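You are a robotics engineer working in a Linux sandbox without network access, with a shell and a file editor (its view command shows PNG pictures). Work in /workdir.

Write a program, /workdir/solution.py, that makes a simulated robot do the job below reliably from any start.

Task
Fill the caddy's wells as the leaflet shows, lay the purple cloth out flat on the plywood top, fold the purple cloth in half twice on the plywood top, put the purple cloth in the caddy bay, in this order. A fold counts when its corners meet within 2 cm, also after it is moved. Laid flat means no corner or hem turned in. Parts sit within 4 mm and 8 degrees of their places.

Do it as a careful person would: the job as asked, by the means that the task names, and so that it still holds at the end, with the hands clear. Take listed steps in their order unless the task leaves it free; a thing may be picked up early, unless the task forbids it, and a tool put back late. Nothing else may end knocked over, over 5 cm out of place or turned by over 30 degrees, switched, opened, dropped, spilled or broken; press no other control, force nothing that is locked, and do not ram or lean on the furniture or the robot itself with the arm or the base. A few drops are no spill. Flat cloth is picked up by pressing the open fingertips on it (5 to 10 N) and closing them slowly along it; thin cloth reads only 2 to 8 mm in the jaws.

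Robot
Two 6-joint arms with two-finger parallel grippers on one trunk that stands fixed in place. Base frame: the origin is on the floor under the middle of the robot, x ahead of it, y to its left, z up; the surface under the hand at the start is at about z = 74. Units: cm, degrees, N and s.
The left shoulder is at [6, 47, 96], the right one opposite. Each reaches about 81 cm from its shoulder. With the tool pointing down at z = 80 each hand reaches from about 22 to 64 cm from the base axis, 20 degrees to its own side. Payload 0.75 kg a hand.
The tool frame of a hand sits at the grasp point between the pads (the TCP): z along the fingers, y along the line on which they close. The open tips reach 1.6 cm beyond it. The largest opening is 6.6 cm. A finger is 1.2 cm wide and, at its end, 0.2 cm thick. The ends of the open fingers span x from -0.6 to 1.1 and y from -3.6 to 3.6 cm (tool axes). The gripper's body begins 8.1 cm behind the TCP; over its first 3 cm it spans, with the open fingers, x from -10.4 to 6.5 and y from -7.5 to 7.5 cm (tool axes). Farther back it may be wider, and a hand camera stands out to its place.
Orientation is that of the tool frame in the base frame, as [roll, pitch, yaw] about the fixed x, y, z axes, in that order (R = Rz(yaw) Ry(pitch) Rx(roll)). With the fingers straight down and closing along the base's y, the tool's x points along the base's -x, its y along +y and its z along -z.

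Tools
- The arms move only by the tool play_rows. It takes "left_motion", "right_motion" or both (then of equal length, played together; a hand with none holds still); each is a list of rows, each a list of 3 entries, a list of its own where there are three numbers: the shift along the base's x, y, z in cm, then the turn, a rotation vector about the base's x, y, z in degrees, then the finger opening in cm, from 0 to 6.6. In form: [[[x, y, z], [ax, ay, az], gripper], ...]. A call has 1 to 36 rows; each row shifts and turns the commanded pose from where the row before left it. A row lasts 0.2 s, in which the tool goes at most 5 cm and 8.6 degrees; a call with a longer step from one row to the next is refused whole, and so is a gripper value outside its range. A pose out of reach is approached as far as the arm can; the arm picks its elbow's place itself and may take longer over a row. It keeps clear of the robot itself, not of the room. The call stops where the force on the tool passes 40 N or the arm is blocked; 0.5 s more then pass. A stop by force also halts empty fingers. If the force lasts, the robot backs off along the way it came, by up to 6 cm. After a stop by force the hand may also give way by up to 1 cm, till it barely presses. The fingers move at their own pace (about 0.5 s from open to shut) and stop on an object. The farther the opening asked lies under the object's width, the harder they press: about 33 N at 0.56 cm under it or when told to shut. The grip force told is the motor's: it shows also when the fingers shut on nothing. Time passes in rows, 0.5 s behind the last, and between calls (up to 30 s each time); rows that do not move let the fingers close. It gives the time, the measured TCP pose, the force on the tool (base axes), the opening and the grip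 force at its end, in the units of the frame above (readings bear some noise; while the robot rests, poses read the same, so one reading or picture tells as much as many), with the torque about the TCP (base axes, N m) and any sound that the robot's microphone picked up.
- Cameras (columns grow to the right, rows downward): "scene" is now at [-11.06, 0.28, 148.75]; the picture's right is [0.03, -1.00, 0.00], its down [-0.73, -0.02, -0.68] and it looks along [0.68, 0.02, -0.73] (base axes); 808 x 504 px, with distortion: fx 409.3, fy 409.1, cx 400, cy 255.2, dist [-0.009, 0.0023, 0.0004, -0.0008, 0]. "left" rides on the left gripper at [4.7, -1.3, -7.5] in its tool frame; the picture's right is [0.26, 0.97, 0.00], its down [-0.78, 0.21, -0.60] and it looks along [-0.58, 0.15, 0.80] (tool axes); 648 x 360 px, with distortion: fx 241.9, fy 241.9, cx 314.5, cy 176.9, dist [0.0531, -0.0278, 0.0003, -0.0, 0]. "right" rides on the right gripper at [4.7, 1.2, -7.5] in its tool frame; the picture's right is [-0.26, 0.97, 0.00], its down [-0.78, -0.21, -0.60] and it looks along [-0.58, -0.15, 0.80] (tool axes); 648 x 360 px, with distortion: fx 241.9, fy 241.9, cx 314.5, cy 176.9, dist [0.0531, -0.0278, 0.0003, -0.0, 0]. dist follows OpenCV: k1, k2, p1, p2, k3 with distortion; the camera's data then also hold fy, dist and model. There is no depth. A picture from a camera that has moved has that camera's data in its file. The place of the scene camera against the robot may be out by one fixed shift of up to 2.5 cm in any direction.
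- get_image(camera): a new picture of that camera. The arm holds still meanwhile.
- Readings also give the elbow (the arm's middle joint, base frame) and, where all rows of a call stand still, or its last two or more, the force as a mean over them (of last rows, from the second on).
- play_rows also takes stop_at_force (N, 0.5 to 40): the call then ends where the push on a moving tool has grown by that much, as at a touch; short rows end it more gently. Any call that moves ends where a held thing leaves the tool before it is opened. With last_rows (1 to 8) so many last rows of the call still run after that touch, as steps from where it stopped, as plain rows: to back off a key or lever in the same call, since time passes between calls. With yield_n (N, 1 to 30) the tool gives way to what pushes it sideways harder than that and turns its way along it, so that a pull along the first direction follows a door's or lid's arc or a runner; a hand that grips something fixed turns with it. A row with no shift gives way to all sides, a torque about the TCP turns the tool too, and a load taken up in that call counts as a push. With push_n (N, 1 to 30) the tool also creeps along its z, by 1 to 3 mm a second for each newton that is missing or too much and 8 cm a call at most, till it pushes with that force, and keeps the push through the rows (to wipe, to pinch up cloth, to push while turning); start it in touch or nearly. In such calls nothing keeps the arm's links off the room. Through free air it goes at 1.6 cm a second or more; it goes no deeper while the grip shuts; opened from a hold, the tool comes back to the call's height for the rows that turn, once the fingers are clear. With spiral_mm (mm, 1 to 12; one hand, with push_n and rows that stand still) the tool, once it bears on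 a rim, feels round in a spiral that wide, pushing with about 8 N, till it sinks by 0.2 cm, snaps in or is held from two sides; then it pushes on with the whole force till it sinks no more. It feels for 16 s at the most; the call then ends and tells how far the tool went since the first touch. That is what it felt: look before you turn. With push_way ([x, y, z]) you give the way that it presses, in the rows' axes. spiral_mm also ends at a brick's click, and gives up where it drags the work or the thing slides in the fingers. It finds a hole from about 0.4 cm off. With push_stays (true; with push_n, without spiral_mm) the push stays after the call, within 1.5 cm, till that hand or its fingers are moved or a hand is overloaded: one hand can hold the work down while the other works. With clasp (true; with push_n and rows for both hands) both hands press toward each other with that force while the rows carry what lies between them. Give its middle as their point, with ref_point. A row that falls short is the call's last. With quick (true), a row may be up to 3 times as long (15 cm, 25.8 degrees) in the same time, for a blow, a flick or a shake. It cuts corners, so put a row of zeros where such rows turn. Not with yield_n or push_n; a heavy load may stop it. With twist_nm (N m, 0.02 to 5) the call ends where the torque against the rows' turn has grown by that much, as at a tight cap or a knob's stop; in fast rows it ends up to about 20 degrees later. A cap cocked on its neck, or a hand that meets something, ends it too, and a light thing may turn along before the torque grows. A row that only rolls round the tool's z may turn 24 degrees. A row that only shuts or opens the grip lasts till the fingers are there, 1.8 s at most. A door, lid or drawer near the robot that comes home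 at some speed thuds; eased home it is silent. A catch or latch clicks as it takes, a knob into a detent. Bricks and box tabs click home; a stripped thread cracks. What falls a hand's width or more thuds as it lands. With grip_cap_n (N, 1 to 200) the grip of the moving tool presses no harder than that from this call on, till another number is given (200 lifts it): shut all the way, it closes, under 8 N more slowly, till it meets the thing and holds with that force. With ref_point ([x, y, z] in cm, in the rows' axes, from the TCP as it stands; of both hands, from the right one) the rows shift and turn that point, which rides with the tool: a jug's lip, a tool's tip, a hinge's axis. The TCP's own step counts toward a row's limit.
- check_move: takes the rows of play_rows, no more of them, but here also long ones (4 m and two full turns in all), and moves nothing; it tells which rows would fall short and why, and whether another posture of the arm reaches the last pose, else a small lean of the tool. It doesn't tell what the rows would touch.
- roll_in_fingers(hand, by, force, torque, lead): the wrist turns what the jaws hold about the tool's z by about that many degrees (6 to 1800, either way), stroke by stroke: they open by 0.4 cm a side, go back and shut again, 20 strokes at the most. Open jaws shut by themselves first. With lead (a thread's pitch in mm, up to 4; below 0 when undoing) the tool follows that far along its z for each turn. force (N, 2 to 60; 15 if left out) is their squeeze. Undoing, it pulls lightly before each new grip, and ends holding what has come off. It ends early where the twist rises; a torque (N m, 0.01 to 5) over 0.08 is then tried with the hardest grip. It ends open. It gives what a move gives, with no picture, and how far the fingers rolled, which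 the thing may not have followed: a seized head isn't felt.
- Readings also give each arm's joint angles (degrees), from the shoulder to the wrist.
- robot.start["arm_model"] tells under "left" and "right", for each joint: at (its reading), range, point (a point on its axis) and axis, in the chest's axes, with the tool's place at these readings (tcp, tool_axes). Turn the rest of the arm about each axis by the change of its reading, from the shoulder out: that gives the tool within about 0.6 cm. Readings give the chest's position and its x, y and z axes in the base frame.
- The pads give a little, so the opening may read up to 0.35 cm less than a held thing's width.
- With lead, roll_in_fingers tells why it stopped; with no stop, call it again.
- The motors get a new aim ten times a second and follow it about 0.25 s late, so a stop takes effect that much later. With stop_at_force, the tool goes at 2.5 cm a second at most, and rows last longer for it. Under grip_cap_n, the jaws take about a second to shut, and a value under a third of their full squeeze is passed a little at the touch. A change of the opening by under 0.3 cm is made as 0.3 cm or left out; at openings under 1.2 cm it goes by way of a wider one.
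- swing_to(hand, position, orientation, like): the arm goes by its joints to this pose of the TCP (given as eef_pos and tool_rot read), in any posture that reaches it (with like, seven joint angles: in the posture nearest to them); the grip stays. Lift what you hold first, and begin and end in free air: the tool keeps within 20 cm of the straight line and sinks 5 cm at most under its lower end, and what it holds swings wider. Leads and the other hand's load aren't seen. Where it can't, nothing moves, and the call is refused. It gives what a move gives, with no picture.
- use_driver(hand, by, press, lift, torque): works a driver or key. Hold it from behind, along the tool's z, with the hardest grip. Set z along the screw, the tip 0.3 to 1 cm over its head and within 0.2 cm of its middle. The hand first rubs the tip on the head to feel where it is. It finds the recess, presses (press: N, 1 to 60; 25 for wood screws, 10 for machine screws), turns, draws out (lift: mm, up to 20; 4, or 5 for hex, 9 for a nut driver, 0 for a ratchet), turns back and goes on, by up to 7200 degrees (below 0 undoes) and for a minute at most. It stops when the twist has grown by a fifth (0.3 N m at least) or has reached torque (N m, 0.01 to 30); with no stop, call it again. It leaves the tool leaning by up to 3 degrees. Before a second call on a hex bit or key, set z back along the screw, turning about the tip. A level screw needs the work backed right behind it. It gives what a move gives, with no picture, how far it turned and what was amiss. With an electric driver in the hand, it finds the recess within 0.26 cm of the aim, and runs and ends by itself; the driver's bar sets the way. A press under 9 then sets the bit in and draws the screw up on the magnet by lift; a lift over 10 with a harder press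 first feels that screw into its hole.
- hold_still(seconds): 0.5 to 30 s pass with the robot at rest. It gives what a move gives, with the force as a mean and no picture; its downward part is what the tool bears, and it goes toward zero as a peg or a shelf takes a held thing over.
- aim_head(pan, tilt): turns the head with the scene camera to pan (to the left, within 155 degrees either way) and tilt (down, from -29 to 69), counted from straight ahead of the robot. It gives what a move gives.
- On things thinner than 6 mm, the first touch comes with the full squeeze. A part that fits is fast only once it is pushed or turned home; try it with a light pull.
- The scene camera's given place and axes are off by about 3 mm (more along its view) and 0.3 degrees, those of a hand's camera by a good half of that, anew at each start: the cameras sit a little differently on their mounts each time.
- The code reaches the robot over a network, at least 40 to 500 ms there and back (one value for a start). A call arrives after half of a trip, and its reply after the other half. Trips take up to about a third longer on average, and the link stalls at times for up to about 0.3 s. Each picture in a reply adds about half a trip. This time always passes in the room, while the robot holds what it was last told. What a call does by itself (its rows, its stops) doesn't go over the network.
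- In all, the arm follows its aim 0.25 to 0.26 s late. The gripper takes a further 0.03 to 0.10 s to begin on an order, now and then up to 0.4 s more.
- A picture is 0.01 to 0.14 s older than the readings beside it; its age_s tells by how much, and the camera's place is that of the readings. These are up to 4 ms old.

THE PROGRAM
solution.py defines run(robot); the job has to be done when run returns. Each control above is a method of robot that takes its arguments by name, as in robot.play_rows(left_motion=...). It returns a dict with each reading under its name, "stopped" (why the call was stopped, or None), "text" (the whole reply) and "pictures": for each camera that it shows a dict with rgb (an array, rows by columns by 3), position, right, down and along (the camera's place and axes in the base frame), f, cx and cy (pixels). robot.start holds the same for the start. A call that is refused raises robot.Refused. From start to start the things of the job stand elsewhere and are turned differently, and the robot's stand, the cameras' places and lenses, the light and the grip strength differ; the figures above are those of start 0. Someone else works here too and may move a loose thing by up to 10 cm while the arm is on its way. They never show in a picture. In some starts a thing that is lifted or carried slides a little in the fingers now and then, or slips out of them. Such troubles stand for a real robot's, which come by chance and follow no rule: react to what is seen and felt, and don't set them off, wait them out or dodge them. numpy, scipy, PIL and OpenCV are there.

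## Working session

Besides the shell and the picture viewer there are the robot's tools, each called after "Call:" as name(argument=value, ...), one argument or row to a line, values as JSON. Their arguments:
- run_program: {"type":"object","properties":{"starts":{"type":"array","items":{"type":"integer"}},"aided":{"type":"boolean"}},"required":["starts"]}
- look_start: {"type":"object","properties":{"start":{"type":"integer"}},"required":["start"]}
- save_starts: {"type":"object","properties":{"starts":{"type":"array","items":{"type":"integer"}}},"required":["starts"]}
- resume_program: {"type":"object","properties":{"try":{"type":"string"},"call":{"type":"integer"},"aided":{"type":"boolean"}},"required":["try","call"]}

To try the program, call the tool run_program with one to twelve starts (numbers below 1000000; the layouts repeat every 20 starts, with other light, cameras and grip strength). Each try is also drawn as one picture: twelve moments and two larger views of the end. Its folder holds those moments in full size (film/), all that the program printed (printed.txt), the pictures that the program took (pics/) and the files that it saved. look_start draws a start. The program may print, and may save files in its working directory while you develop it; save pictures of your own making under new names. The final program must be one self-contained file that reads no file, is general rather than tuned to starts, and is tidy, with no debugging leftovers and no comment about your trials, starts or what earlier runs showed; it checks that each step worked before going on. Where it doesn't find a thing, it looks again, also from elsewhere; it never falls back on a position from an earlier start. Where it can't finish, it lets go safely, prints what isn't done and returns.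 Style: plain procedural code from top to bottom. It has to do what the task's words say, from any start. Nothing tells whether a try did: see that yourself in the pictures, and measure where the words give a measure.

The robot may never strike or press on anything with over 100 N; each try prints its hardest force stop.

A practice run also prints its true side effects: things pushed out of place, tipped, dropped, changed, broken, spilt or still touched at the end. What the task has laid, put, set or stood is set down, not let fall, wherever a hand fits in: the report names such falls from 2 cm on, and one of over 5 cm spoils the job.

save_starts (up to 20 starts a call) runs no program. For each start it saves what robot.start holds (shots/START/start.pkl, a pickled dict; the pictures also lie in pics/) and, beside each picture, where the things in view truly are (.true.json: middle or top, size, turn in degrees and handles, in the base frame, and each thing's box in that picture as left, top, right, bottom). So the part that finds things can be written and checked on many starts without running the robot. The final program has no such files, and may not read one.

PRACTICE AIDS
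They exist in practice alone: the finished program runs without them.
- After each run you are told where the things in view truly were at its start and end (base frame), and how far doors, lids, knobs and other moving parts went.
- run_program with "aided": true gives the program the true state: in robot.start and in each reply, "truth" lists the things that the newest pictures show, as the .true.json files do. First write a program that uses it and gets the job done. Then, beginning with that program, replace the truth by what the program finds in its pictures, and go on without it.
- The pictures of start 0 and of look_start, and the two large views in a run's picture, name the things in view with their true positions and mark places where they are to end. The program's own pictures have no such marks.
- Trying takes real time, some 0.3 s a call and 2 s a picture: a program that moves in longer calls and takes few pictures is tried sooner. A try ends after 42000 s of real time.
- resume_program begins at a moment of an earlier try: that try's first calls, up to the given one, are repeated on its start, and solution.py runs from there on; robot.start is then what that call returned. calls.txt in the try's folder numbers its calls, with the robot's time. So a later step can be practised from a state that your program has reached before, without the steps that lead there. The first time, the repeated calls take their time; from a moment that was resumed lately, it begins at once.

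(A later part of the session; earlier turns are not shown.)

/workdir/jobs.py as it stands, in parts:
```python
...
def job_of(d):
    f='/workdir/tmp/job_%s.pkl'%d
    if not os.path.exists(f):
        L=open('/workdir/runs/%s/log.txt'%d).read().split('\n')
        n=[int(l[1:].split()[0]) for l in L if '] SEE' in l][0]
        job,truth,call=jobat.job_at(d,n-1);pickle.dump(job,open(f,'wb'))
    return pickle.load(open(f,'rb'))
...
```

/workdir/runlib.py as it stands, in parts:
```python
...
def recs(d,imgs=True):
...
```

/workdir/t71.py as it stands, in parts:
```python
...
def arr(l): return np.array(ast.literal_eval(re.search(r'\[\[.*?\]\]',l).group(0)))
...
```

View /workdir/tmp/a.png

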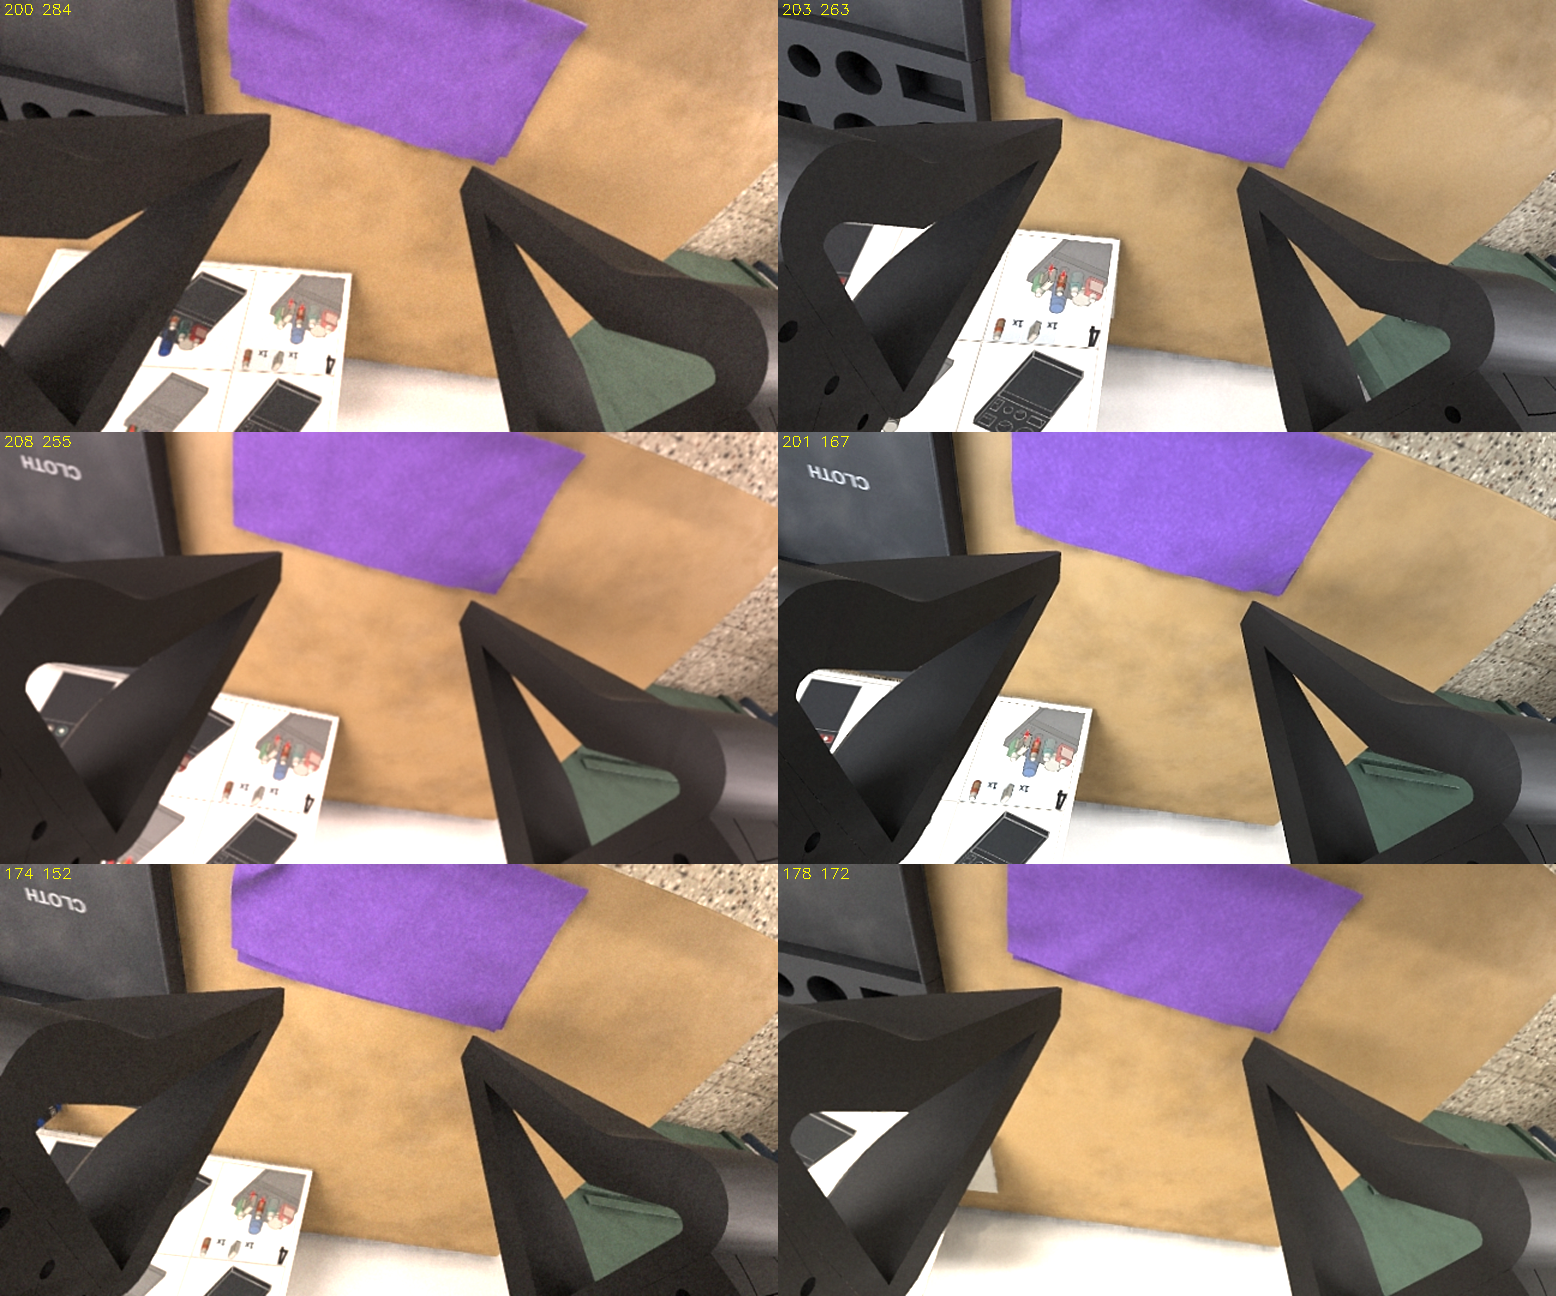

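```bash
cd /workdir && grep -n -A32 "^def unfold" tmp/src_v20/*.py | cut -d- -f3- | head -70; grep -n -B3 -A10 "unfold(" tmp/src_v20/main.py; ls runs | grep -E "^05[0-7]"; grep -l "UNFOLD\|unfold" runs/05*/log.txt
```

```text
tmp/src_v20/packet.py:159:def unfold(job, spot, attitude):
    """Work the jaws outward from their grip till they hold only what stands out farthest, and draw the cloth out by that."""
    out, stride = 0.8, 0.3
    for _ in range(14):
        out += stride
        set_grip(job, "left", 2.0)
        move(job, "left", [face_pose(job, spot + [0, out], 0.2, *attitude)], step=0.5, rest=1)
        set_grip(job, "left", 0, 3)
        note("UNFOLD", out, fingertips(job, "left")[1] - spot[1], job["left"]["opening"])
        if not holds_cloth(job, ["left"]):
            stride = -0.2
        elif stride < 0 or job["left"]["opening"] < THICKEST[1]:
            break
    draw_out(job, lifting_path(job, attitude[0], attitude[2]), 0)


def take_by_faces(job, box, quarters, overhang, across, slants, thickest):
    """Push the folded cloth over the edge and grip it there, so far across from its middle line. Gives its box and the hand's slant.

    The corners on that side are felt first; if they are too thick, the cloth is unfolded. Gives None then, or if the grip fails."""
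    for turns in (quarters, 0, 0):
        placed = hang_over_edge(job, box, turns, overhang)
        if placed is None:
            return None
        box, edge = placed
        yaw, along = box[1], direction(box[1] + 90)
        lines = [box[0] + turned([far, 0], yaw) for far in (math.copysign(box[2][0] / 2 - 1.3, across), across)]
        corners, spot = (line + along * (edge - line[1]) / along[1] for line in lines)
        attitude = (yaw, *face_attitude(job, corners, yaw, (0, 10, 20, -10)))
        grip_faces(job, corners, attitude)
        note("GAUGE", job["left"]["opening"], thickest); _gaps(job, "gauge")
        if job["left"]["opening"] > thickest:
            unfold(job, corners, attitude)
050_start155
051_start155
052_start155
053_start155
054_start155
055_start155
056_start155
057_start155
runs/050_start155/log.txt
```

```bash
cd /workdir && cat exp_w0.py; cat jobat.py; cat jobs.py; cat runlib.py
```

```text
DEV_LIMIT = 3000


def arch(job, corner, inward, inset, wide, narrow, force=8):
    way = direction(inward)
    centre = corner + way * (inset + wide / 2)
    cost, rot = pinch_rot(job, "left", centre, inward + 90, (0, -8, 8))
    note('ARCH', cost, rot[:, 2])
    pose = tip_pose(job, centre, 0, rot)
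    cross_to(job, "left", raised(pose, 6), wide)
    touch_down(job, {"left": pose}, wide, 0.12)
    drift = at_height(way * (wide - narrow) / 2, 0)
    stroke(job, ["left"], force, narrow, drift)
    hand_look(job, "left"); scene_look(job)
    outer = fingertips(job, 'left')[:2] - way * job['left']['opening'] / 2
    note('ARCHED opening', job['left']['opening'], 'outer from corner', turned(outer - corner, -inward), 'top', job['robot'].truth['purple cloth']['top_z']); _corner_truth(job, outer)
    stroke(job, ["left"], force, wide, -drift)
    lift_off(job, {"left": raised(pose, 3)})
    move(job, "left", [raised(pose, 8)])


def test_fold(job, middle, yaw):
    outline = look_at_cloth(job)
    middle, yaw = cloth_model(job, outline, True, 1.8)['square']
    _gaps(job, 'flat')
    rots = {hand: rot for hand, (_, rot) in hem_pinches(job, middle, yaw).items()}
    park(job, "left")
    spots = pinch_hems(job, middle, yaw, rots)
    line = spots["left"] - spots["right"]
    centre, half = (spots["left"] + spots["right"]) / 2, np.linalg.norm(line) / 2 + 0.15
    end = np.array([max(NEAREST_X + 1.5 + abs(rots["right"][2, 0]), near_edge(job) + 1.5), centre[1] + 1])
    stops = [(centre, heading(line), LAYING[0][1])] + [(end + [short, 0], 90, height) for short, height in LAYING]
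    paths = {hand: [reaching_pose(job, hand, xy + side * half * direction(along), height, rot_z(along - heading(line)) @ rots[hand])
                    for xy, along, height in stops] for hand, side in SIDES.items()}
    for a, b, tag in ((0, 2, 'lifted'), (2, 3, 'hang 1'), (3, 4, 'landed'), (4, 9, 'laid 1')):
        carry(job, {hand: path[a:b] for hand, path in paths.items()}, step=2.8 if a < 3 else 2.2, rest=1)
        _flaps(job, tag, HANDS, 0)
    let_go(job, HANDS, 0.8 * direction(180), 2.0)
    _gaps(job, 'fold1')


def begin(robot):
    robot = _Spy(robot)
    first = robot.hold_still(seconds=0.5)
    job = resumed(robot)
    take_readings(job, first)
    for hand in HANDS:
        forget_command(job, hand)
    return job


def test_folds(job):
    outline = look_at_cloth(job)
    middle, yaw = cloth_model(job, outline, True, 1.8)['square']
    box = fold_twice(job, middle, yaw)
    return box
# jobat.py run:recindex ... -> tmp/res.py with the job as it was after that record; prints the call number to resume from
import sys,os,pickle,base64,numpy as np,traceback
from runlib import *
class Stop(BaseException): pass
def job_at(d,n):
    R=recs('/workdir/runs/'+d,False);G={}
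    exec(compile(open('/workdir/runs/%s/solution.py'%d).read(),'s.py','exec'),G)
    def give(r):
        for p in r['reply']['pictures'].values():
            if 'file' in p: getrgb(p)
        return r['reply']
    class Rb:
        class Refused(Exception): pass
        k=0
        def __getattr__(s,name):
            def call(**a):
                s.k+=1
                if s.k>n: raise Stop()
                assert R[s.k]['name']==name,(s.k,name,R[s.k]['name'])
                return give(R[s.k])
            return call
    rb=Rb();rb.start=give(R[0]);here=os.getcwd();os.chdir('/tmp')
    if os.path.exists('log.txt'): os.remove('log.txt')
    found={}
    def tracer(frame,event,arg):
        if event=='return' and frame.f_code.co_name in('new_job','resumed'): found['job']=arg
    sys.setprofile(tracer)
    try: G['run'](rb)
    except Stop: pass
    finally: sys.setprofile(None);os.chdir(here)
    job=found['job'];truth=job.pop('robot').truth
    calls=len(open('/workdir/runs/%s/calls.txt'%d).read().strip().split('\n'))
    return job,truth,calls-(len(R)-1)+n
if __name__=='__main__':
    out={}
    for a in sys.argv[1:]:
        d,n=a.split(':');job,truth,call=job_at(d,int(n))
        out[job['time']]=job;print(d,'resume at call',call,job['time'],truth['purple cloth']['own_corners'])
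    open('tmp/res.py','w').write('''
import base64 as _b64
_JOBS = %r


def resumed(robot):
    jobs = _pickle.loads(_b64.b64decode(_JOBS))
    job = jobs[min(jobs, key=lambda k: abs(robot.start['t'] - k))]
    job['robot'] = robot
    return job
'''%base64.b64encode(pickle.dumps(out)).decode())
# cached calibrated jobs of runs; look(d, rec) -> job with a fake robot that returns that record
from dev0 import *
import os,re,ast,jobat
def job_of(d):
    f='/workdir/tmp/job_%s.pkl'%d
    if not os.path.exists(f):
        L=open('/workdir/runs/%s/log.txt'%d).read().split('\n')
        n=[int(l[1:].split()[0]) for l in L if '] SEE' in l][0]
        job,truth,call=jobat.job_at(d,n-1);pickle.dump(job,open(f,'wb'))
    return pickle.load(open(f,'rb'))
class Fake:
    def __init__(s,r): s.r=r
    def get_image(s,camera):
        getrgb(s.r['reply']['pictures'][camera]);return s.r['reply']
def at(job,R,i):
    for k in range(i,0,-1):
        if 'left_eef_pos' in R[k]['reply']: take_readings(job,R[k]['reply']);break
    job['robot']=Fake(R[i]);return job
def arr(l): return np.array(ast.literal_eval(re.search(r'\[\[.*\]\]',l).group(0)))
def logof(d): return open('/workdir/runs/%s/log.txt'%d).read().split('\n')
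def recno(l): return int(l[1:].split()[0])
import pickle,glob,cv2,numpy as np,os
def recs(d,imgs=True):
    out=[]
    with open(d+'/rec.pkl','rb') as f:
        while True:
            try: out.append(pickle.load(f))
            except Exception: break
    for cam in ('scene','left','right'):
        files=sorted(glob.glob(f'{d}/pics/*_{cam}.png'),key=lambda s:int(os.path.basename(s).split('_')[0]))
        rs=[r for r in out if cam in r['reply']['pictures']]
        if len(files)>len(rs): files=files[-len(rs):] if rs else []
        for r,f in zip(rs,files):
            r['reply']['pictures'][cam]['file']=f
            if imgs: r['reply']['pictures'][cam]['rgb']=cv2.imread(f)[:,:,::-1].copy()
    return out
def getrgb(p):
    if 'rgb' not in p: p['rgb']=cv2.imread(p['file'])[:,:,::-1].copy()
    return p
```

```bash
cd /workdir && cat > t119.py <<'EOF'
# gather of fold 1: how the fingertips moved, force, and the spacing of the hands later against the spots'
import re,ast,glob,sys,numpy as np
from t71 import arr
from runlib import recs
for d in sorted(sum([glob.glob('runs/%s_start*'%r) for r in sys.argv[1:]],[])):
    L=open(d+'/log.txt').read().split('\n');S={};st={};g=None;pos={}
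    def show():
        if ('laid','R') not in st or len(pos)<4: return
        out=d[14:]+' '+pos['FL']
        for k,(h,s) in enumerate((('L',1),('R',-1))):
            C,tip,hold=st['gath',h];flat_y=np.mean([flat['ABCD'.index(pos[e+h]),1] for e in 'FN'])
            try: hem=np.mean([C[pos[e+h]][1] for e in 'FN'])+tip[1]
            except KeyError: hem=np.nan
            mv=np.array(g[k][0][:2])-S[h]
            out+=' |%s move %5.2f %5.2f F %5.1f %5.1f %4.1f hem in %4.1f'%(h,mv[0],-s*mv[1],g[k][2][0],g[k][2][1],g[k][2][2],-s*(hem-flat_y))
        sp=np.linalg.norm(S['L']-S['R'])
        out+=' | spacing '+' '.join('%5.2f'%(np.linalg.norm(np.subtract(st[k,'L'][1],st[k,'R'][1]))-sp) for k in('gath','tent','hang','laid'))
        for h,s in (('L',1),('R',-1)):
            C=st['laid',h][0];f,n=C[pos['F'+h]],C[pos['N'+h]]
            out+=' |%s %4.1f %4.1f'%(h,f[0]-n[0],s*(f[1]-n[1]))
        print(out,'lean %.0f'%lean)
    R=None
    for l in L:
        if 'GAPS flat' in l:
            show();flat=c=arr(l);m=c.mean(0);pos={('F' if c[i,0]>m[0] else 'N')+('L' if c[i,1]>m[1] else 'R'):'ABCD'[i] for i in range(4)};st={};g=None
        m=re.search(r'SPOT (\w+) (\[.*?\])',l)
        if m: S[m[1][0].upper()]=np.array(ast.literal_eval(m[2]))
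        if '] gathered' in l and pos and g is None:
            g=ast.literal_eval(l[l.index('gathered')+9:]);R=R or recs(d,False);r=R[int(l[1:].split()[0])]['reply']['right_tool_rot']
            lean=np.degrees(np.arccos(-np.cos(np.radians(r[0]))*np.cos(np.radians(r[1]))))
        m=re.search(r'FLAPS (gathered 1|tent 1|hang 1|laid 1) (\w+) tip (\[.*?\]) hold ([\d.]+) (.*) top',l)
        if m: st[m[1][:4],m[2][0].upper()]=({k:np.array(ast.literal_eval(v)) for k,v in re.findall(r'([A-D])(\[.*?\])',m[5])},ast.literal_eval(m[3]),float(m[4]))
    show()
EOF
python3 t119.py 058 064
```

```text
165 C |L move  0.08 -0.09 F  -1.9   0.8 16.3 hem in -0.4 |R move  0.19  0.90 F  -1.8  -2.3 13.5 hem in -0.2 | spacing -0.73 -0.53 -0.30 -0.20 |L  0.7 -0.1 |R  0.2 -0.5 lean 22
168 A |L move  0.14  0.08 F  -1.1  -0.7 15.4 hem in -0.4 |R move  0.29  0.84 F  -6.8  -9.0 12.5 hem in  0.2 | spacing -0.94 -0.35 -0.36 -0.25 |L  0.4  0.2 |R  0.7 -0.5 lean 35
169 D |L move  0.18  0.01 F  -2.7   0.1 13.1 hem in -0.4 |R move  0.26  0.64 F  -6.6 -10.4 13.1 hem in  0.1 | spacing -0.58 -0.09  0.01 -0.08 |L  0.3 -0.1 |R  0.3 -0.0 lean 34
171 A |L move  0.16 -0.03 F  -1.1   0.3 13.9 hem in -0.6 |R move  0.22  0.97 F  -7.0  -9.9 13.2 hem in  0.2 | spacing -0.90 -0.39 -0.50 -0.20 |L  0.5  0.4 |R -0.9 -0.8 lean 35
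172 C |L move  0.21  0.21 F  -7.5   4.5 14.2 hem in -0.6 |R move  0.05  0.54 F  -1.4  -0.6 13.3 hem in -0.3 | spacing -0.77 -0.58  0.11  0.09 |L  0.7  0.3 |R -0.1 -0.7 lean 4
174 D |L move  0.33  0.29 F  -3.7   0.5 15.8 hem in -0.1 |R move  0.33  1.04 F -10.1 -12.9 14.1 hem in -0.2 | spacing -1.32 -0.63 -0.44 -0.23 |L  0.6 -0.6 |R -1.2  0.6 lean 38
177 B |L move  0.15 -0.31 F  -3.3   0.6 14.5 hem in -0.3 |R move  0.66  0.90 F  -1.5  -1.0 13.3 hem in  0.0 | spacing -0.55 -0.28 -0.44 -0.04 |L  0.8 -0.6 |R  0.3  0.6 lean 34
178 B |L move  0.15 -0.18 F  -3.7   1.4 15.5 hem in -0.2 |R move  0.18  0.98 F  -8.6 -12.7 13.0 hem in  0.0 | spacing -0.77 -0.36  0.03 -0.18 |L  0.1 -1.0 |R -0.7  0.5 lean 19
180 B |L move  0.01  0.03 F  -3.5   1.7 15.0 hem in  0.2 |R move  0.24  0.68 F   3.4   4.5 13.6 hem in -0.1 | spacing -0.71 -0.11 -0.42 -0.33 |L  0.2 -0.6 |R -0.5  0.4 lean 10
183 B |L move  0.40  0.14 F  -1.2   1.8 14.8 hem in -0.2 |R move  0.07  0.96 F  -2.2  -3.7 12.7 hem in -0.0 | spacing -1.06 -0.77 -0.39 -0.30 |L  0.6 -0.3 |R  0.6  0.4 lean 14
200 B |L move -0.01  0.04 F  -2.7   0.7 14.1 hem in -0.0 |R move  0.35  0.45 F  -3.2  -4.2 12.6 hem in -0.1 | spacing -0.43 -0.14 -0.14 -0.08 |L  1.1 -1.2 |R -1.4  0.9 lean 10
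201 D |L move  0.21  0.07 F  -6.1   2.7 14.1 hem in -0.4 |R move  0.25  0.77 F  -8.4  -8.7 11.8 hem in -0.0 | spacing -0.83 -0.52 -0.28 -0.28 |L  0.1 -0.5 |R  0.1 -0.2 lean 33
203 B |L move  0.09  0.08 F  -0.3   0.5 15.2 hem in -0.1 |R move  0.10  0.91 F  -1.6  -4.0 13.1 hem in -0.1 | spacing -0.94 -0.34 -0.63 -0.34 |L  1.0  0.9 |R  1.9 -1.5 lean 14
205 D |L move  0.07 -0.08 F  -3.8   1.5 14.1 hem in -0.4 |R move  0.21  0.75 F   1.8   4.0 13.5 hem in  0.3 | spacing -0.64 -0.15  0.26  0.32 |L  0.3 -0.7 |R -0.1 -0.3 lean 19
207 D |L move  0.38  0.21 F  -3.9   2.0 11.7 hem in -0.8 |R move  0.22  1.09 F  -0.5  -1.8 14.5 hem in  0.4 | spacing -1.30 -0.61 -0.75 -0.55 |L -0.1 -1.1 |R  0.4  0.2 lean 23
208 B |L move  0.12 -0.01 F  -3.2   1.1 12.5 hem in -0.1 |R move  0.54  0.71 F  -7.0  -9.5 13.0 hem in  0.0 | spacing -0.61 -0.22  0.06  0.05 |L  0.4 -0.5 |R  0.3  0.1 lean 35
209 D |L move  0.23  0.16 F  -0.9   0.4 14.0 hem in -0.1 |R move  0.68  0.82 F  -4.5  -6.0 13.1 hem in  0.2 | spacing -1.03 -0.44 -0.36 -0.46 |L  0.0 -0.8 |R  0.3  0.2 lean 35
211 C |L move  0.39  0.18 F  -2.2   0.1 14.6 hem in -0.4 |R move  0.43  0.78 F  -6.1  -7.1 12.8 hem in  0.1 | spacing -0.93 -0.43 -0.13 -0.13 |L  0.2 -0.6 |R  0.0 -0.7 lean 35
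214 A |L move  0.14 -0.03 F  -1.5   1.1 12.9 hem in -0.5 |R move  0.19  0.94 F   2.9   3.7 11.9 hem in  0.1 | spacing -0.85 -0.25 -0.36 -0.45 |L  0.3 -0.4 |R  0.1 -0.3 lean 38
215 D |L move  0.16  0.18 F  -6.3   3.3 16.0 hem in -0.3 |R move -0.15  0.35 F  -1.0  -0.8 12.2 hem in -0.5 | spacing -0.53 -0.06  0.34  0.12 |L  0.2 -0.2 |R -0.1 -0.1 lean 4
217 B |L move  0.13  0.18 F  -2.8   2.0 13.4 hem in -0.1 |R move  0.71  0.76 F   7.7   7.2 11.5 hem in -0.0 | spacing -0.96 -0.49 -0.30 -0.40 |L  0.3 -0.5 |R  0.0 -0.1 lean 34
218 A |L move  0.20  0.06 F  -3.1   1.5 14.2 hem in -0.5 |R move  0.16  0.41 F  -3.7  -6.5 13.7 hem in -0.0 | spacing -0.46 -0.15 -0.07  0.33 |L  0.0 -0.2 |R -0.1 -0.7 lean 10
```

```bash
cd /workdir && cat dev0.py; ls tmp/job_* | wc -l; ls tmp/job_* | tr '\n' ' '; grep -c STRIP runs/04[45]*/log.txt | tr '\n' ' '; (for d in runs/064_start* runs/058_start*; do echo ${d#runs/}; done | xargs -P2 -I{} python3 -c "
import jobs; jobs.job_of('{}')" > /tmp/jobs.out 2>&1 &) 
```

```text
import time,types,sys,lib0,pickle
from runlib import *
for _f in open('/workdir/src/ORDER').read().split(): exec(compile(open(f'/workdir/src/{_f}.py').read(),_f+'.py','exec'))
np.set_printoptions(precision=2,suppress=True,linewidth=200)
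def note(*a): pass
def grid(ims,cols,f='tmp/a.png'):
    H=max(i.shape[0] for i in ims);W=max(i.shape[1] for i in ims)
    ims=[np.pad(i,((0,H-i.shape[0]),(0,W-i.shape[1]),(0,0))) for i in ims]
    while len(ims)%cols: ims.append(ims[0]*0)
    cv2.imwrite(f,np.vstack([np.hstack(ims[k:k+cols]) for k in range(0,len(ims),cols)])[:,:,::-1])
def cloth_tile(cam,t,label,size=260,half=24,shift=0):
    o=outline_of(cam,74.3)
    if o is None: return np.zeros((size,size,3),np.uint8)
    c=(o.max(0)+o.min(0))/2;cell=2*half/size
    im=top_view(cam,cam['rgb'],(c[0]-half,c[0]+half-cell/2),(c[1]-half,c[1]+half-cell/2),74.3,cell)[0][::-1,::-1].copy()
    im=np.clip(im*(150/max(np.percentile(im.mean(2),80),1)),0,255).astype(np.uint8)
    px=lambda p:tuple(int(round(v)) for v in (size-1-(p[1]-c[1]+half)/cell,size-1-(p[0]-c[0]+half)/cell))
    for p in o[::4]: cv2.circle(im,px(p),0,(255,255,255),-1)
    for k in tips_of(o):
        cv2.line(im,px(k['xy']),px(k['xy']+direction(k['inward'])*2),(255,0,0),1);cv2.putText(im,'%d'%k['angle'],px(k['xy']-direction(k['inward'])*2+[-.5,1.5]),0,.33,(0,0,0),1)
    if t:
        for j,p in enumerate(np.array(t['own_corners'])+shift): cv2.circle(im,px(p),3,(0,255,0),1)
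    cv2.putText(im,'%s %.2f/%s'%(label,area_of(o)/784,t['lies_open'] if t else ''),(3,12),0,.42,(255,255,0),1)
    return im
def cloth_of(r):
    t=[t for t in r['reply'].get('truth',[]) if t['name']=='purple cloth'];return t[0] if t else None
def square_tile(cam,t,label,size=260,half=26):
    o=outline_of(cam,74.3)
    im=cloth_tile(cam,t,label,size,half)
    if o is None: return im
    c=(o.max(0)+o.min(0))/2;cell=2*half/size
    px=lambda p:tuple(int(round(v)) for v in (size-1-(p[1]-c[1]+half)/cell,size-1-(p[0]-c[0]+half)/cell))
    m,yaw,sc=fit_square(o)
    cv2.polylines(im,[np.array([px(p) for p in box_corners(m,yaw,(28,28))])],True,(0,255,255),1)
    G=gaps_of(o,m,yaw)
    cv2.putText(im,'%.0f %s'%(sc,[round(g['depth'],1) for g in G[:4]]),(3,size-5),0,.42,(0,0,0),1)
    return im
39
tmp/job_030_start0.pkl tmp/job_030_start10.pkl tmp/job_030_start12.pkl tmp/job_030_start15.pkl tmp/job_030_start17.pkl tmp/job_030_start6.pkl tmp/job_030_start8.pkl tmp/job_031_start45.pkl tmp/job_031_start47.pkl tmp/job_031_start49.pkl tmp/job_031_start51.pkl tmp/job_031_start53.pkl tmp/job_031_start56.pkl tmp/job_031_start58.pkl tmp/job_031_start59.pkl tmp/job_044_start140.pkl tmp/job_044_start141.pkl tmp/job_044_start141_190.pkl tmp/job_044_start142.pkl tmp/job_044_start143.pkl tmp/job_044_start143_235.pkl tmp/job_044_start144.pkl tmp/job_044_start145.pkl tmp/job_044_start145_208.pkl tmp/job_044_start146.pkl tmp/job_044_start147.pkl tmp/job_044_start147_308.pkl tmp/job_044_start148.pkl tmp/job_044_start149.pkl tmp/job_044_start150.pkl tmp/job_044_start151.pkl tmp/job_045_start152.pkl tmp/job_045_start153.pkl tmp/job_045_start154.pkl tmp/job_045_start155.pkl tmp/job_045_start156.pkl tmp/job_045_start157.pkl tmp/job_045_start158.pkl tmp/job_045_start159.pkl runs/044_start140/log.txt:1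 runs/044_start141/log.txt:3 runs/044_start142/log.txt:1 runs/044_start143/log.txt:1 runs/044_start144/log.txt:1 runs/044_start145/log.txt:1 runs/044_start146/log.txt:1 runs/044_start147/log.txt:1 runs/044_start148/log.txt:1 runs/044_start149/log.txt:1 runs/044_start150/log.txt:1 runs/044_start151/log.txt:0 runs/045_start152/log.txt:1 runs/045_start153/log.txt:1 runs/045_start154/log.txt:1 runs/045_start155/log.txt:1 runs/045_start156/log.txt:1 runs/045_start157/log.txt:1 runs/045_start158/log.txt:1 runs/045_start159/log.txt:1 runs/045_start160/log.txt:1 runs/045_start161/log.txt:1 runs/045_start162/log.txt:1 runs/045_start163/log.txt:1 
```

```bash
cd /workdir && grep -E "CURLING|shoved|\] edge|FAULT|   true|\] corner" runs/064_start207/log.txt | cut -c1-230 | sed -n 1,75p
```

```text
[86 195 287] corner [63.21, 62.92] -120.37 short 0.11 view 90.0 True
[86 195 287]    true A off 0.62 high 0.0 [-0.46, -0.41]
[86 195 287] FAULT 1 0.11 [0, 0, 0, 0] [0, 0, 0, 0]
[99 218 317] corner [36.3, 57.44] -31.89 short 0.43 view 0.0 True
[99 218 317]    true B off 0.55 high 0.4 [-0.15, -0.53]
[99 218 317] FAULT 2 0.43 [0, 1, 0, 0] [0, 1, 0, 0]
[111 242 346] corner [70.98, 35.99] 148.38 short 0.97 view -150.0 True
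[111 242 346]    true D off 2.39 high 2.1 [-2.33, 0.52]
[111 242 346] FAULT 0 0.97 [0, 1, 1, 0] [0, 1, 1, 0]
[137 296 419] corner [47.92, 68.42] -96.9 short 0.51 view 165.0 True
[137 296 419]    true D off 3.45 high 2.1 [-0.58, -3.4]
[137 296 419] edge 1.4 0.03 26
[141 305 437] shoved [-0.86, 0.6, 0.0] [-0.36, -0.03] [0.66, -1.25, -1.0]
[151 320 470] CURLING outer [48.1, 0.64, -0.1] force [9.4, 9.1, 2.5] corner [0.65, 1.05, -6.1] edge err 0.95
[153 323 478] CURLING outer [48.21, 0.21, -1.2] force [7.7, 9.3, 7.8] corner [0.13, 1.15, -3.0] edge err 0.95
[164 343 523] corner [48.87, 68.45] -94.56 short 2.02 view 60.0 True
[164 343 523]    true D off 2.23 high 2.0 [-0.92, -2.03]
[164 343 523] FAULT 0 2.02 [0, 1, 1, 0] [0, 1, 1, 0]
[166 348 527] corner [48.37, 69.43] -93.31 short 0.1 view 165.0 True
[166 348 527]    true D off 3.05 high 2.0 [-0.42, -3.02]
[166 348 527] edge 1.4 0.03 24
[170 356 551] shoved [-0.98, 0.86, 0.0] [-0.33, -0.18] [0.86, -1.76, -0.59]
[180 372 589] CURLING outer [48.62, 0.48, -0.08] force [8.6, 8.6, 2.6] corner [0.63, -0.05, -6.5] edge err 0.95
[182 375 597] CURLING outer [48.67, 0.25, -1.2] force [7.7, 9.2, 7.6] corner [0.08, 1.05, -3.1] edge err 0.95
[193 395 631] corner [49.71, 68.41] -94.06 short 2.06 view 60.0 True
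[193 395 631]    true D off 2.22 high 2.0 [-0.97, -1.99]
[193 395 631] FAULT 0 2.06 [0, 1, 1, 0] [0, 1, 1, 0]
[195 400 635] corner [49.25, 69.33] -92.78 short 0.08 view 165.0 True
[195 400 635]    true D off 2.96 high 2.0 [-0.51, -2.92]
[195 400 635] edge 1.3 0.03 25
[199 408 656] shoved [-1.06, 0.88, 0.0] [-0.34, -0.21] [0.94, -1.67, -0.98]
[209 423 687] CURLING outer [49.49, 0.47, -0.09] force [11.1, 9.4, 1.5] corner [0.66, 0.05, -6.6] edge err 0.85
[211 426 695] CURLING outer [49.51, 0.12, -1.17] force [8.7, 9.5, 4.1] corner [0.14, 1.15, -2.8] edge err 0.85
[222 446 727] corner [50.42, 68.67] -92.92 short 1.91 view 60.0 True
[222 446 727]    true D off 2.01 high 1.9 [-0.77, -1.85]
[222 446 727] FAULT 0 1.91 [0, 1, 1, 0] [0, 1, 1, 0]
[224 451 730] corner [50.02, 69.53] -92.0 short 0.13 view 165.0 True
[224 451 730]    true D off 2.74 high 1.9 [-0.37, -2.71]
[224 451 730] edge 1.4 0.03 24
[228 459 746] shoved [-0.97, 0.79, 0.0] [-0.34, -0.16] [1.01, -1.89, -0.57]
[238 474 771] CURLING outer [50.14, 0.63, -0.07] force [11.0, 9.0, 1.5] corner [0.51, -0.05, -6.7] edge err 0.95
[240 477 777] CURLING outer [50.24, 0.21, -1.16] force [9.1, 9.7, 5.9] corner [-0.3, 0.75, -3.5] edge err 0.95
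[251 498 801] corner [51.01, 68.62] -91.9 short 1.84 view 60.0 True
[251 498 801]    true D off 1.96 high 1.9 [-0.76, -1.81]
[251 498 801] FAULT 0 1.84 [0, 1, 1, 0] [0, 1, 1, 0]
[253 503 804] corner [50.62, 69.45] -91.07 short 0.13 view 165.0 True
[253 503 804]    true D off 2.67 high 1.9 [-0.38, -2.64]
[253 503 804] edge 1.3 0.03 24
[257 511 819] shoved [-1.04, 1.03, 0.0] [-0.21, -0.31] [1.01, -1.89, -0.56]
[267 526 844] CURLING outer [50.84, 0.56, -0.08] force [12.5, 10.5, 0.2] corner [0.7, 0.15, -7.1] edge err 0.85
[269 529 849] CURLING outer [50.96, 0.32, -1.19] force [5.2, 7.3, 8.6] corner [-0.31, 1.05, -3.2] edge err 0.85
[280 550 872] corner [52.2, 68.82] -92.67 short 1.87 view 60.0 True
[280 550 872]    true D off 2.09 high 1.9 [-0.85, -1.91]
[280 550 872] FAULT 0 1.87 [0, 1, 1, 0] [0, 1, 1, 0]
[288 566 889] corner [46.76, 67.14] -90.94 short 0.12 view 165.0 True
[288 566 889]    true D off 2.76 high 1.8 [-0.41, -2.73]
[288 566 889] edge 1.4 0.03 28
[292 574 903] shoved [-1.05, 0.71, 0.0] [-0.29, -0.17] [0.98, -2.04, -0.4]
[302 590 927] CURLING outer [46.87, 0.58, -0.08] force [9.8, 9.6, 3.2] corner [0.58, 0.15, -6.8] edge err 0.95
[304 592 932] CURLING outer [46.99, 0.1, -1.18] force [6.0, 7.8, 6.7] corner [-0.35, 0.55, -3.6] edge err 0.95
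[315 612 955] corner [48.18, 68.64] -92.24 short 1.82 view 60.0 True
[315 612 955]    true D off 2.01 high 1.9 [-0.83, -1.83]
[315 612 955] FAULT 0 1.82 [0, 1, 1, 0] [0, 1, 1, 0]
[317 615 957] corner [68.65, 46.86] 178.14 short 0.35 view 135.0 True
[317 615 957]    true C off 0.66 high 0.0 [-0.61, -0.25]
[317 615 957] FAULT 3 0.35 [1, 1, 1, 0] [0, 1, 1, 0]
[336 652 994] corner [38.87, 62.89] -71.16 short 1.99 view 45.0 True
[336 652 994]    true D off 1.69 high 1.9 [-0.23, -1.68]
[336 652 994] FAULT 0 1.99 [1, 1, 1, 1] [0, 1, 1, 1]
[362 705 1063] shoved [-1.01, 0.59, 0.0] [-0.28, -0.27] [0.7, -2.01, -0.21]
[374 726 1091] corner [47.93, 63.93] -90.17 short 2.06 view 60.0 True
[374 726 1091]    true D off 2.41 high 0.7 [-0.68, -2.31]
[374 726 1091] FAULT 0 2.06 [0, 0, 0, 0] [1, 1, 1, 1]
[376 729 1092] corner [69.08, 42.17] 178.65 short 0.47 view 135.0 True
[376 729 1092]    true C off 0.74 high 0.0 [-0.74, 0.05]
```

```bash
cd /workdir && cat src/calib.py; sed -n 75,190p src/base.py
```

```text
# ------------------------------------------ fitting the arms to the caddy

# Views of the caddy for an arm: turn from the line shoulder-caddy, tilt of the tool, distance of the camera.
CALIBRATION_VIEWS = [(0, 12, 29), (-65, 8, 26), (-35, 32, 23), (0, 40, 31), (35, 32, 23), (65, 8, 26)]


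def find_caddy(job):
    """Find the caddy, the top and the leaflet in the scene picture, trying other head poses if need be."""
    for pan, tilt in ((0, 49), (-12, 45), (12, 54), (0, 40)):
        take_readings(job, job["robot"].aim_head(pan=pan, tilt=tilt))
        job["scene_error"] = np.zeros(6)
        cam = scene_look(job)
        fitted, caddy, _, count, share = fit_caddy(cam, search_caddy(cam, job["table"]),
                                                   [0.01, 0.01, 1.5, 0.3, 0.3, 0.01, 3, 3, 5], (4, 3, 2, 2))
        note("caddy", caddy["pos"], caddy["yaw"], count, share)
        if count > 120 and share > 0.6:
            job["caddy"] = caddy
            job["scene_error"] = np.r_[fitted["pos"] - cam["pos"], vec_rot(fitted["axes"].T @ cam["axes"])]
            job["light"]["scene"] = fitted["light"] = light_of(fitted, beside_caddy(job))
            if fitted["light"] and find_top(job, fitted):
                return True
    return False


def add_sighting(job, cam, settled):
    """Fit the hand's camera to the caddy it sees, and the arm's errors to all such fits."""
    arm = job[cam["hand"]]
    spread = [0.6] * 3 + [1.5] * 3 if settled else [1.8] * 3 + [4.0] * 3
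    start = coarse_turn(cam, job["caddy"], 3.0 if settled else 10.5)
    fitted, _, information, count, share = fit_caddy(cam, job["caddy"], spread + [1e-3] * 3, start=start)
    if count < 150 or share < 0.65:
        note("no sighting", count, share)
        return False
    doubt = 0.3 * np.linalg.inv(information + 1e-3 * np.eye(6)) + np.diag([0.02] * 3 + [0.05] * 3) ** 2
    sightings = arm["sightings"] + [(cam["q"], fitted["pos"], fitted["axes"], np.linalg.cholesky(np.linalg.inv(doubt)).T)]
    errors, misses = fit_errors(cam["hand"], arm["errors"], arm["mount"], sightings)
    note("sighting", count, share, "shift", fitted["pos"] - cam["pos"], "misses", misses.round(1))
    if misses.max() > 7:
        return False
    arm.update(errors=errors, sightings=sightings)
    return True


def calibration_pose(job, hand, swing, tilt, distance):
    """The reachable pose, high over the parts, that is nearest to the wanted view of the caddy."""
    target = caddy_point(job["caddy"], 6, 0, CADDY_HEIGHT)
    toward = heading(target - SHOULDER[hand])
    best = (np.inf, None)
    for share in (1.0, 0.8, 0.6, 0.4):
        for more_tilt in (0, 7, 14, 21, 28):
            for farther in (0, 3, 6, 10, 15):
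                pos, rot = viewing_pose(job, hand, target, distance + farther,
                                        tool_rot(toward + swing * share, tilt + more_tilt))
                cost = 30 * (1 - share) + 0.5 * more_tilt + farther
                if (cost < best[0] and pos[2] > job["table"] + 18 and 23 < pos[0] < target[0] + 7
                        and joint_margin(joints_at(job, hand, pos, rot)) > 3):
                    best = (cost, (pos, rot))
    return best[1]


def calibrate(job, hand):
    """Look at the caddy from several sides to learn where the hand truly is."""
    lights = []
    for view in CALIBRATION_VIEWS:
        pose = calibration_pose(job, hand, *view)
        if pose is not None:
            cross_to(job, hand, pose, FULL_OPEN, rest=2)
            cam = hand_look(job, hand)
            add_sighting(job, cam, len(job[hand]["sightings"]) >= 3)
            lights.append(light_of(placed_camera(job, cam), beside_caddy(job)))
    lights = [light for light in lights if light]
    if lights:
        job["light"][hand] = (np.median([light[0] for light in lights], 0), np.median([light[1] for light in lights]))
    return len(job[hand]["sightings"]) >= 3 and bool(lights)


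def lattice(*ranges):
    """All combinations of the given coordinates, one point to a row."""
    return np.stack(np.meshgrid(*ranges, indexing="ij"), -1).reshape(-1, len(ranges)).astype(float)


def box_distance(points, low, high):
    """Signed distance from points to the box between two corners."""
    gaps = np.maximum(np.subtract(low, points), np.subtract(points, high))
    return np.linalg.norm(np.maximum(gaps, 0), axis=-1) + np.minimum(gaps.max(-1), 0)


# -------------------------------------------------------------- kinematics

SHOULDER = {"left": np.array([6.0, 47.0, 96.0]), "right": np.array([6.0, -47.0, 96.0])}
UPPER_ARM, FOREARM, HAND_LENGTH, ELBOW_OFFSET = 30.594, 30.0, 20.0, 11.31
JOINT_LOW = np.array([-100.0, -70.0, 33.0, -115.0, 14.0, -168.0])
JOINT_HIGH = np.array([100.0, 66.0, 165.0, 115.0, 120.0, 168.0])
TOOL_IN_WRIST = np.array([[0.0, 0.0, 1.0], [0.0, 1.0, 0.0], [-1.0, 0.0, 0.0]])


def arm_points(hand, q):
    """Elbow, wrist, TCP and tool orientation for the six joint angles."""
    waist = rot_z(q[0])
    elbow = waist @ rot_y(q[1] + ELBOW_OFFSET)[:, 2] * UPPER_ARM
    forearm = waist @ rot_y(q[1] + q[2] - 90)
    wrist = elbow + forearm[:, 0] * FOREARM
    rot = forearm @ rot_x(q[3]) @ rot_y(q[4]) @ rot_x(q[5]) @ TOOL_IN_WRIST
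    points = np.array([elbow, wrist, wrist + rot[:, 2] * HAND_LENGTH])
    if hand == "left":
        points, rot = points @ MIRROR, MIRROR @ rot @ MIRROR
    return points + SHOULDER[hand], rot


def forward(hand, q):
    points, rot = arm_points(hand, q)
    return points[2], rot


def inverse(hand, pos, rot):
    """Joint angles of the elbow-up, wrist-bent-down posture; out of reach, the arm comes out straight."""
    wrist = pos - rot[:, 2] * HAND_LENGTH - SHOULDER[hand]
    if hand == "left":
        wrist, rot = MIRROR @ wrist, MIRROR @ rot @ MIRROR
    reach = math.sqrt(wrist @ wrist)
    waist = heading(wrist)
    rise = math.degrees(math.asin(wrist[2] / reach))
    reach = min(max(reach, 2.0), UPPER_ARM + FOREARM - 1e-6)
    at_shoulder = math.degrees(math.acos((UPPER_ARM ** 2 + reach ** 2 - FOREARM ** 2) / (2 * UPPER_ARM * reach)))
    at_wrist = math.degrees(math.acos((FOREARM ** 2 + reach ** 2 - UPPER_ARM ** 2) / (2 * FOREARM * reach)))
    shoulder = 90 - rise - at_shoulder - ELBOW_OFFSET
    dip = at_wrist - rise
    m = (rot_z(waist) @ rot_y(dip)).T @ rot @ TOOL_IN_WRIST.T
    return np.array([waist, shoulder, dip + 90 - shoulder,
                     math.degrees(math.atan2(m[1, 0], -m[2, 0])),
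                     math.degrees(math.acos(min(1.0, max(-1.0, m[0, 0])))),
                     math.degrees(math.atan2(m[0, 1], m[0, 2]))])


def reading(reply, hand):
    """TCP position and orientation as the motors read them."""
    rot = Rotation.from_euler("xyz", reply[hand + "_tool_rot"], degrees=True).as_matrix()
    return np.array(reply[hand + "_eef_pos"], float), rot


def joint_margin(q):
    """Degrees left to the nearest bound of the joints' comfortable range."""
    return float(min(np.min(q - JOINT_LOW), np.min(JOINT_HIGH - q)))


# An arm's errors: six joint zeros, shift and lean of its foot, three link lengths, shift and turn of its camera.
ERROR_SPREAD = np.array([0.9, 0.5, 0.5, 2.5, 2.5, 2.5, 1.5, 1.5, 0.5, 0.35, 0.35,
                         0.15, 0.15, 0.12, 0.1, 0.1, 0.1, 0.15, 0.15, 0.15])


def true_pose(hand, errors, q):
    """Where the tool truly is when the motors read the joint angles q."""
    (elbow, wrist, tcp), rot = arm_points(hand, q + errors[:6])
    foot = SHOULDER[hand]
    tcp = tcp + errors[11] * (elbow - foot) / UPPER_ARM + errors[12] * (wrist - elbow) / FOREARM + errors[13] * rot[:, 2]
    lean = rot_x(errors[9]) @ rot_y(errors[10])
    return foot + lean @ (tcp - foot) + errors[6:9], lean @ rot


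def joints_for(hand, errors, pos, rot):
    """The joint readings at which the tool truly has this pose."""
    lean = rot_x(errors[9]) @ rot_y(errors[10])
    rot = lean.T @ rot
    pos = SHOULDER[hand] + lean.T @ (pos - errors[6:9] - SHOULDER[hand]) - errors[13] * rot[:, 2]
    (elbow, wrist, _), _ = arm_points(hand, inverse(hand, pos, rot))
    pos = pos - errors[11] * (elbow - SHOULDER[hand]) / UPPER_ARM - errors[12] * (wrist - elbow) / FOREARM
    return inverse(hand, pos, rot) - errors[:6]


def true_camera(hand, errors, q, mount):
    """True place and axes of the hand's camera."""
    pos, rot = true_pose(hand, errors, q)
    return pos + rot @ (mount[0] + errors[14:17]), mount[1] @ (rot @ rot_vec(errors[17:20])).T


def fit_errors(hand, errors, mount, sightings):
    """The arm's errors that best explain where its camera was found to be."""
    def misses(values):
        parts = [values / ERROR_SPREAD]
        for q, pos, axes, weight in sightings:
            cam_pos, cam_axes = true_camera(hand, values, q, mount)
            turn = np.degrees(cv2.Rodrigues(cam_axes.T @ axes)[0].ravel())
            parts.append(weight @ np.r_[cam_pos - pos, turn])
        return np.concatenate(parts)

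    for _ in range(3):
        now = misses(errors)
        slopes = np.stack([(misses(errors + 1e-4 * e) - now) / 1e-4 for e in np.eye(len(errors))], 1)
        errors = errors - np.linalg.lstsq(slopes, now, rcond=None)[0]
    return errors, np.linalg.norm(misses(errors)[len(errors):].reshape(-1, 6), axis=1)
```

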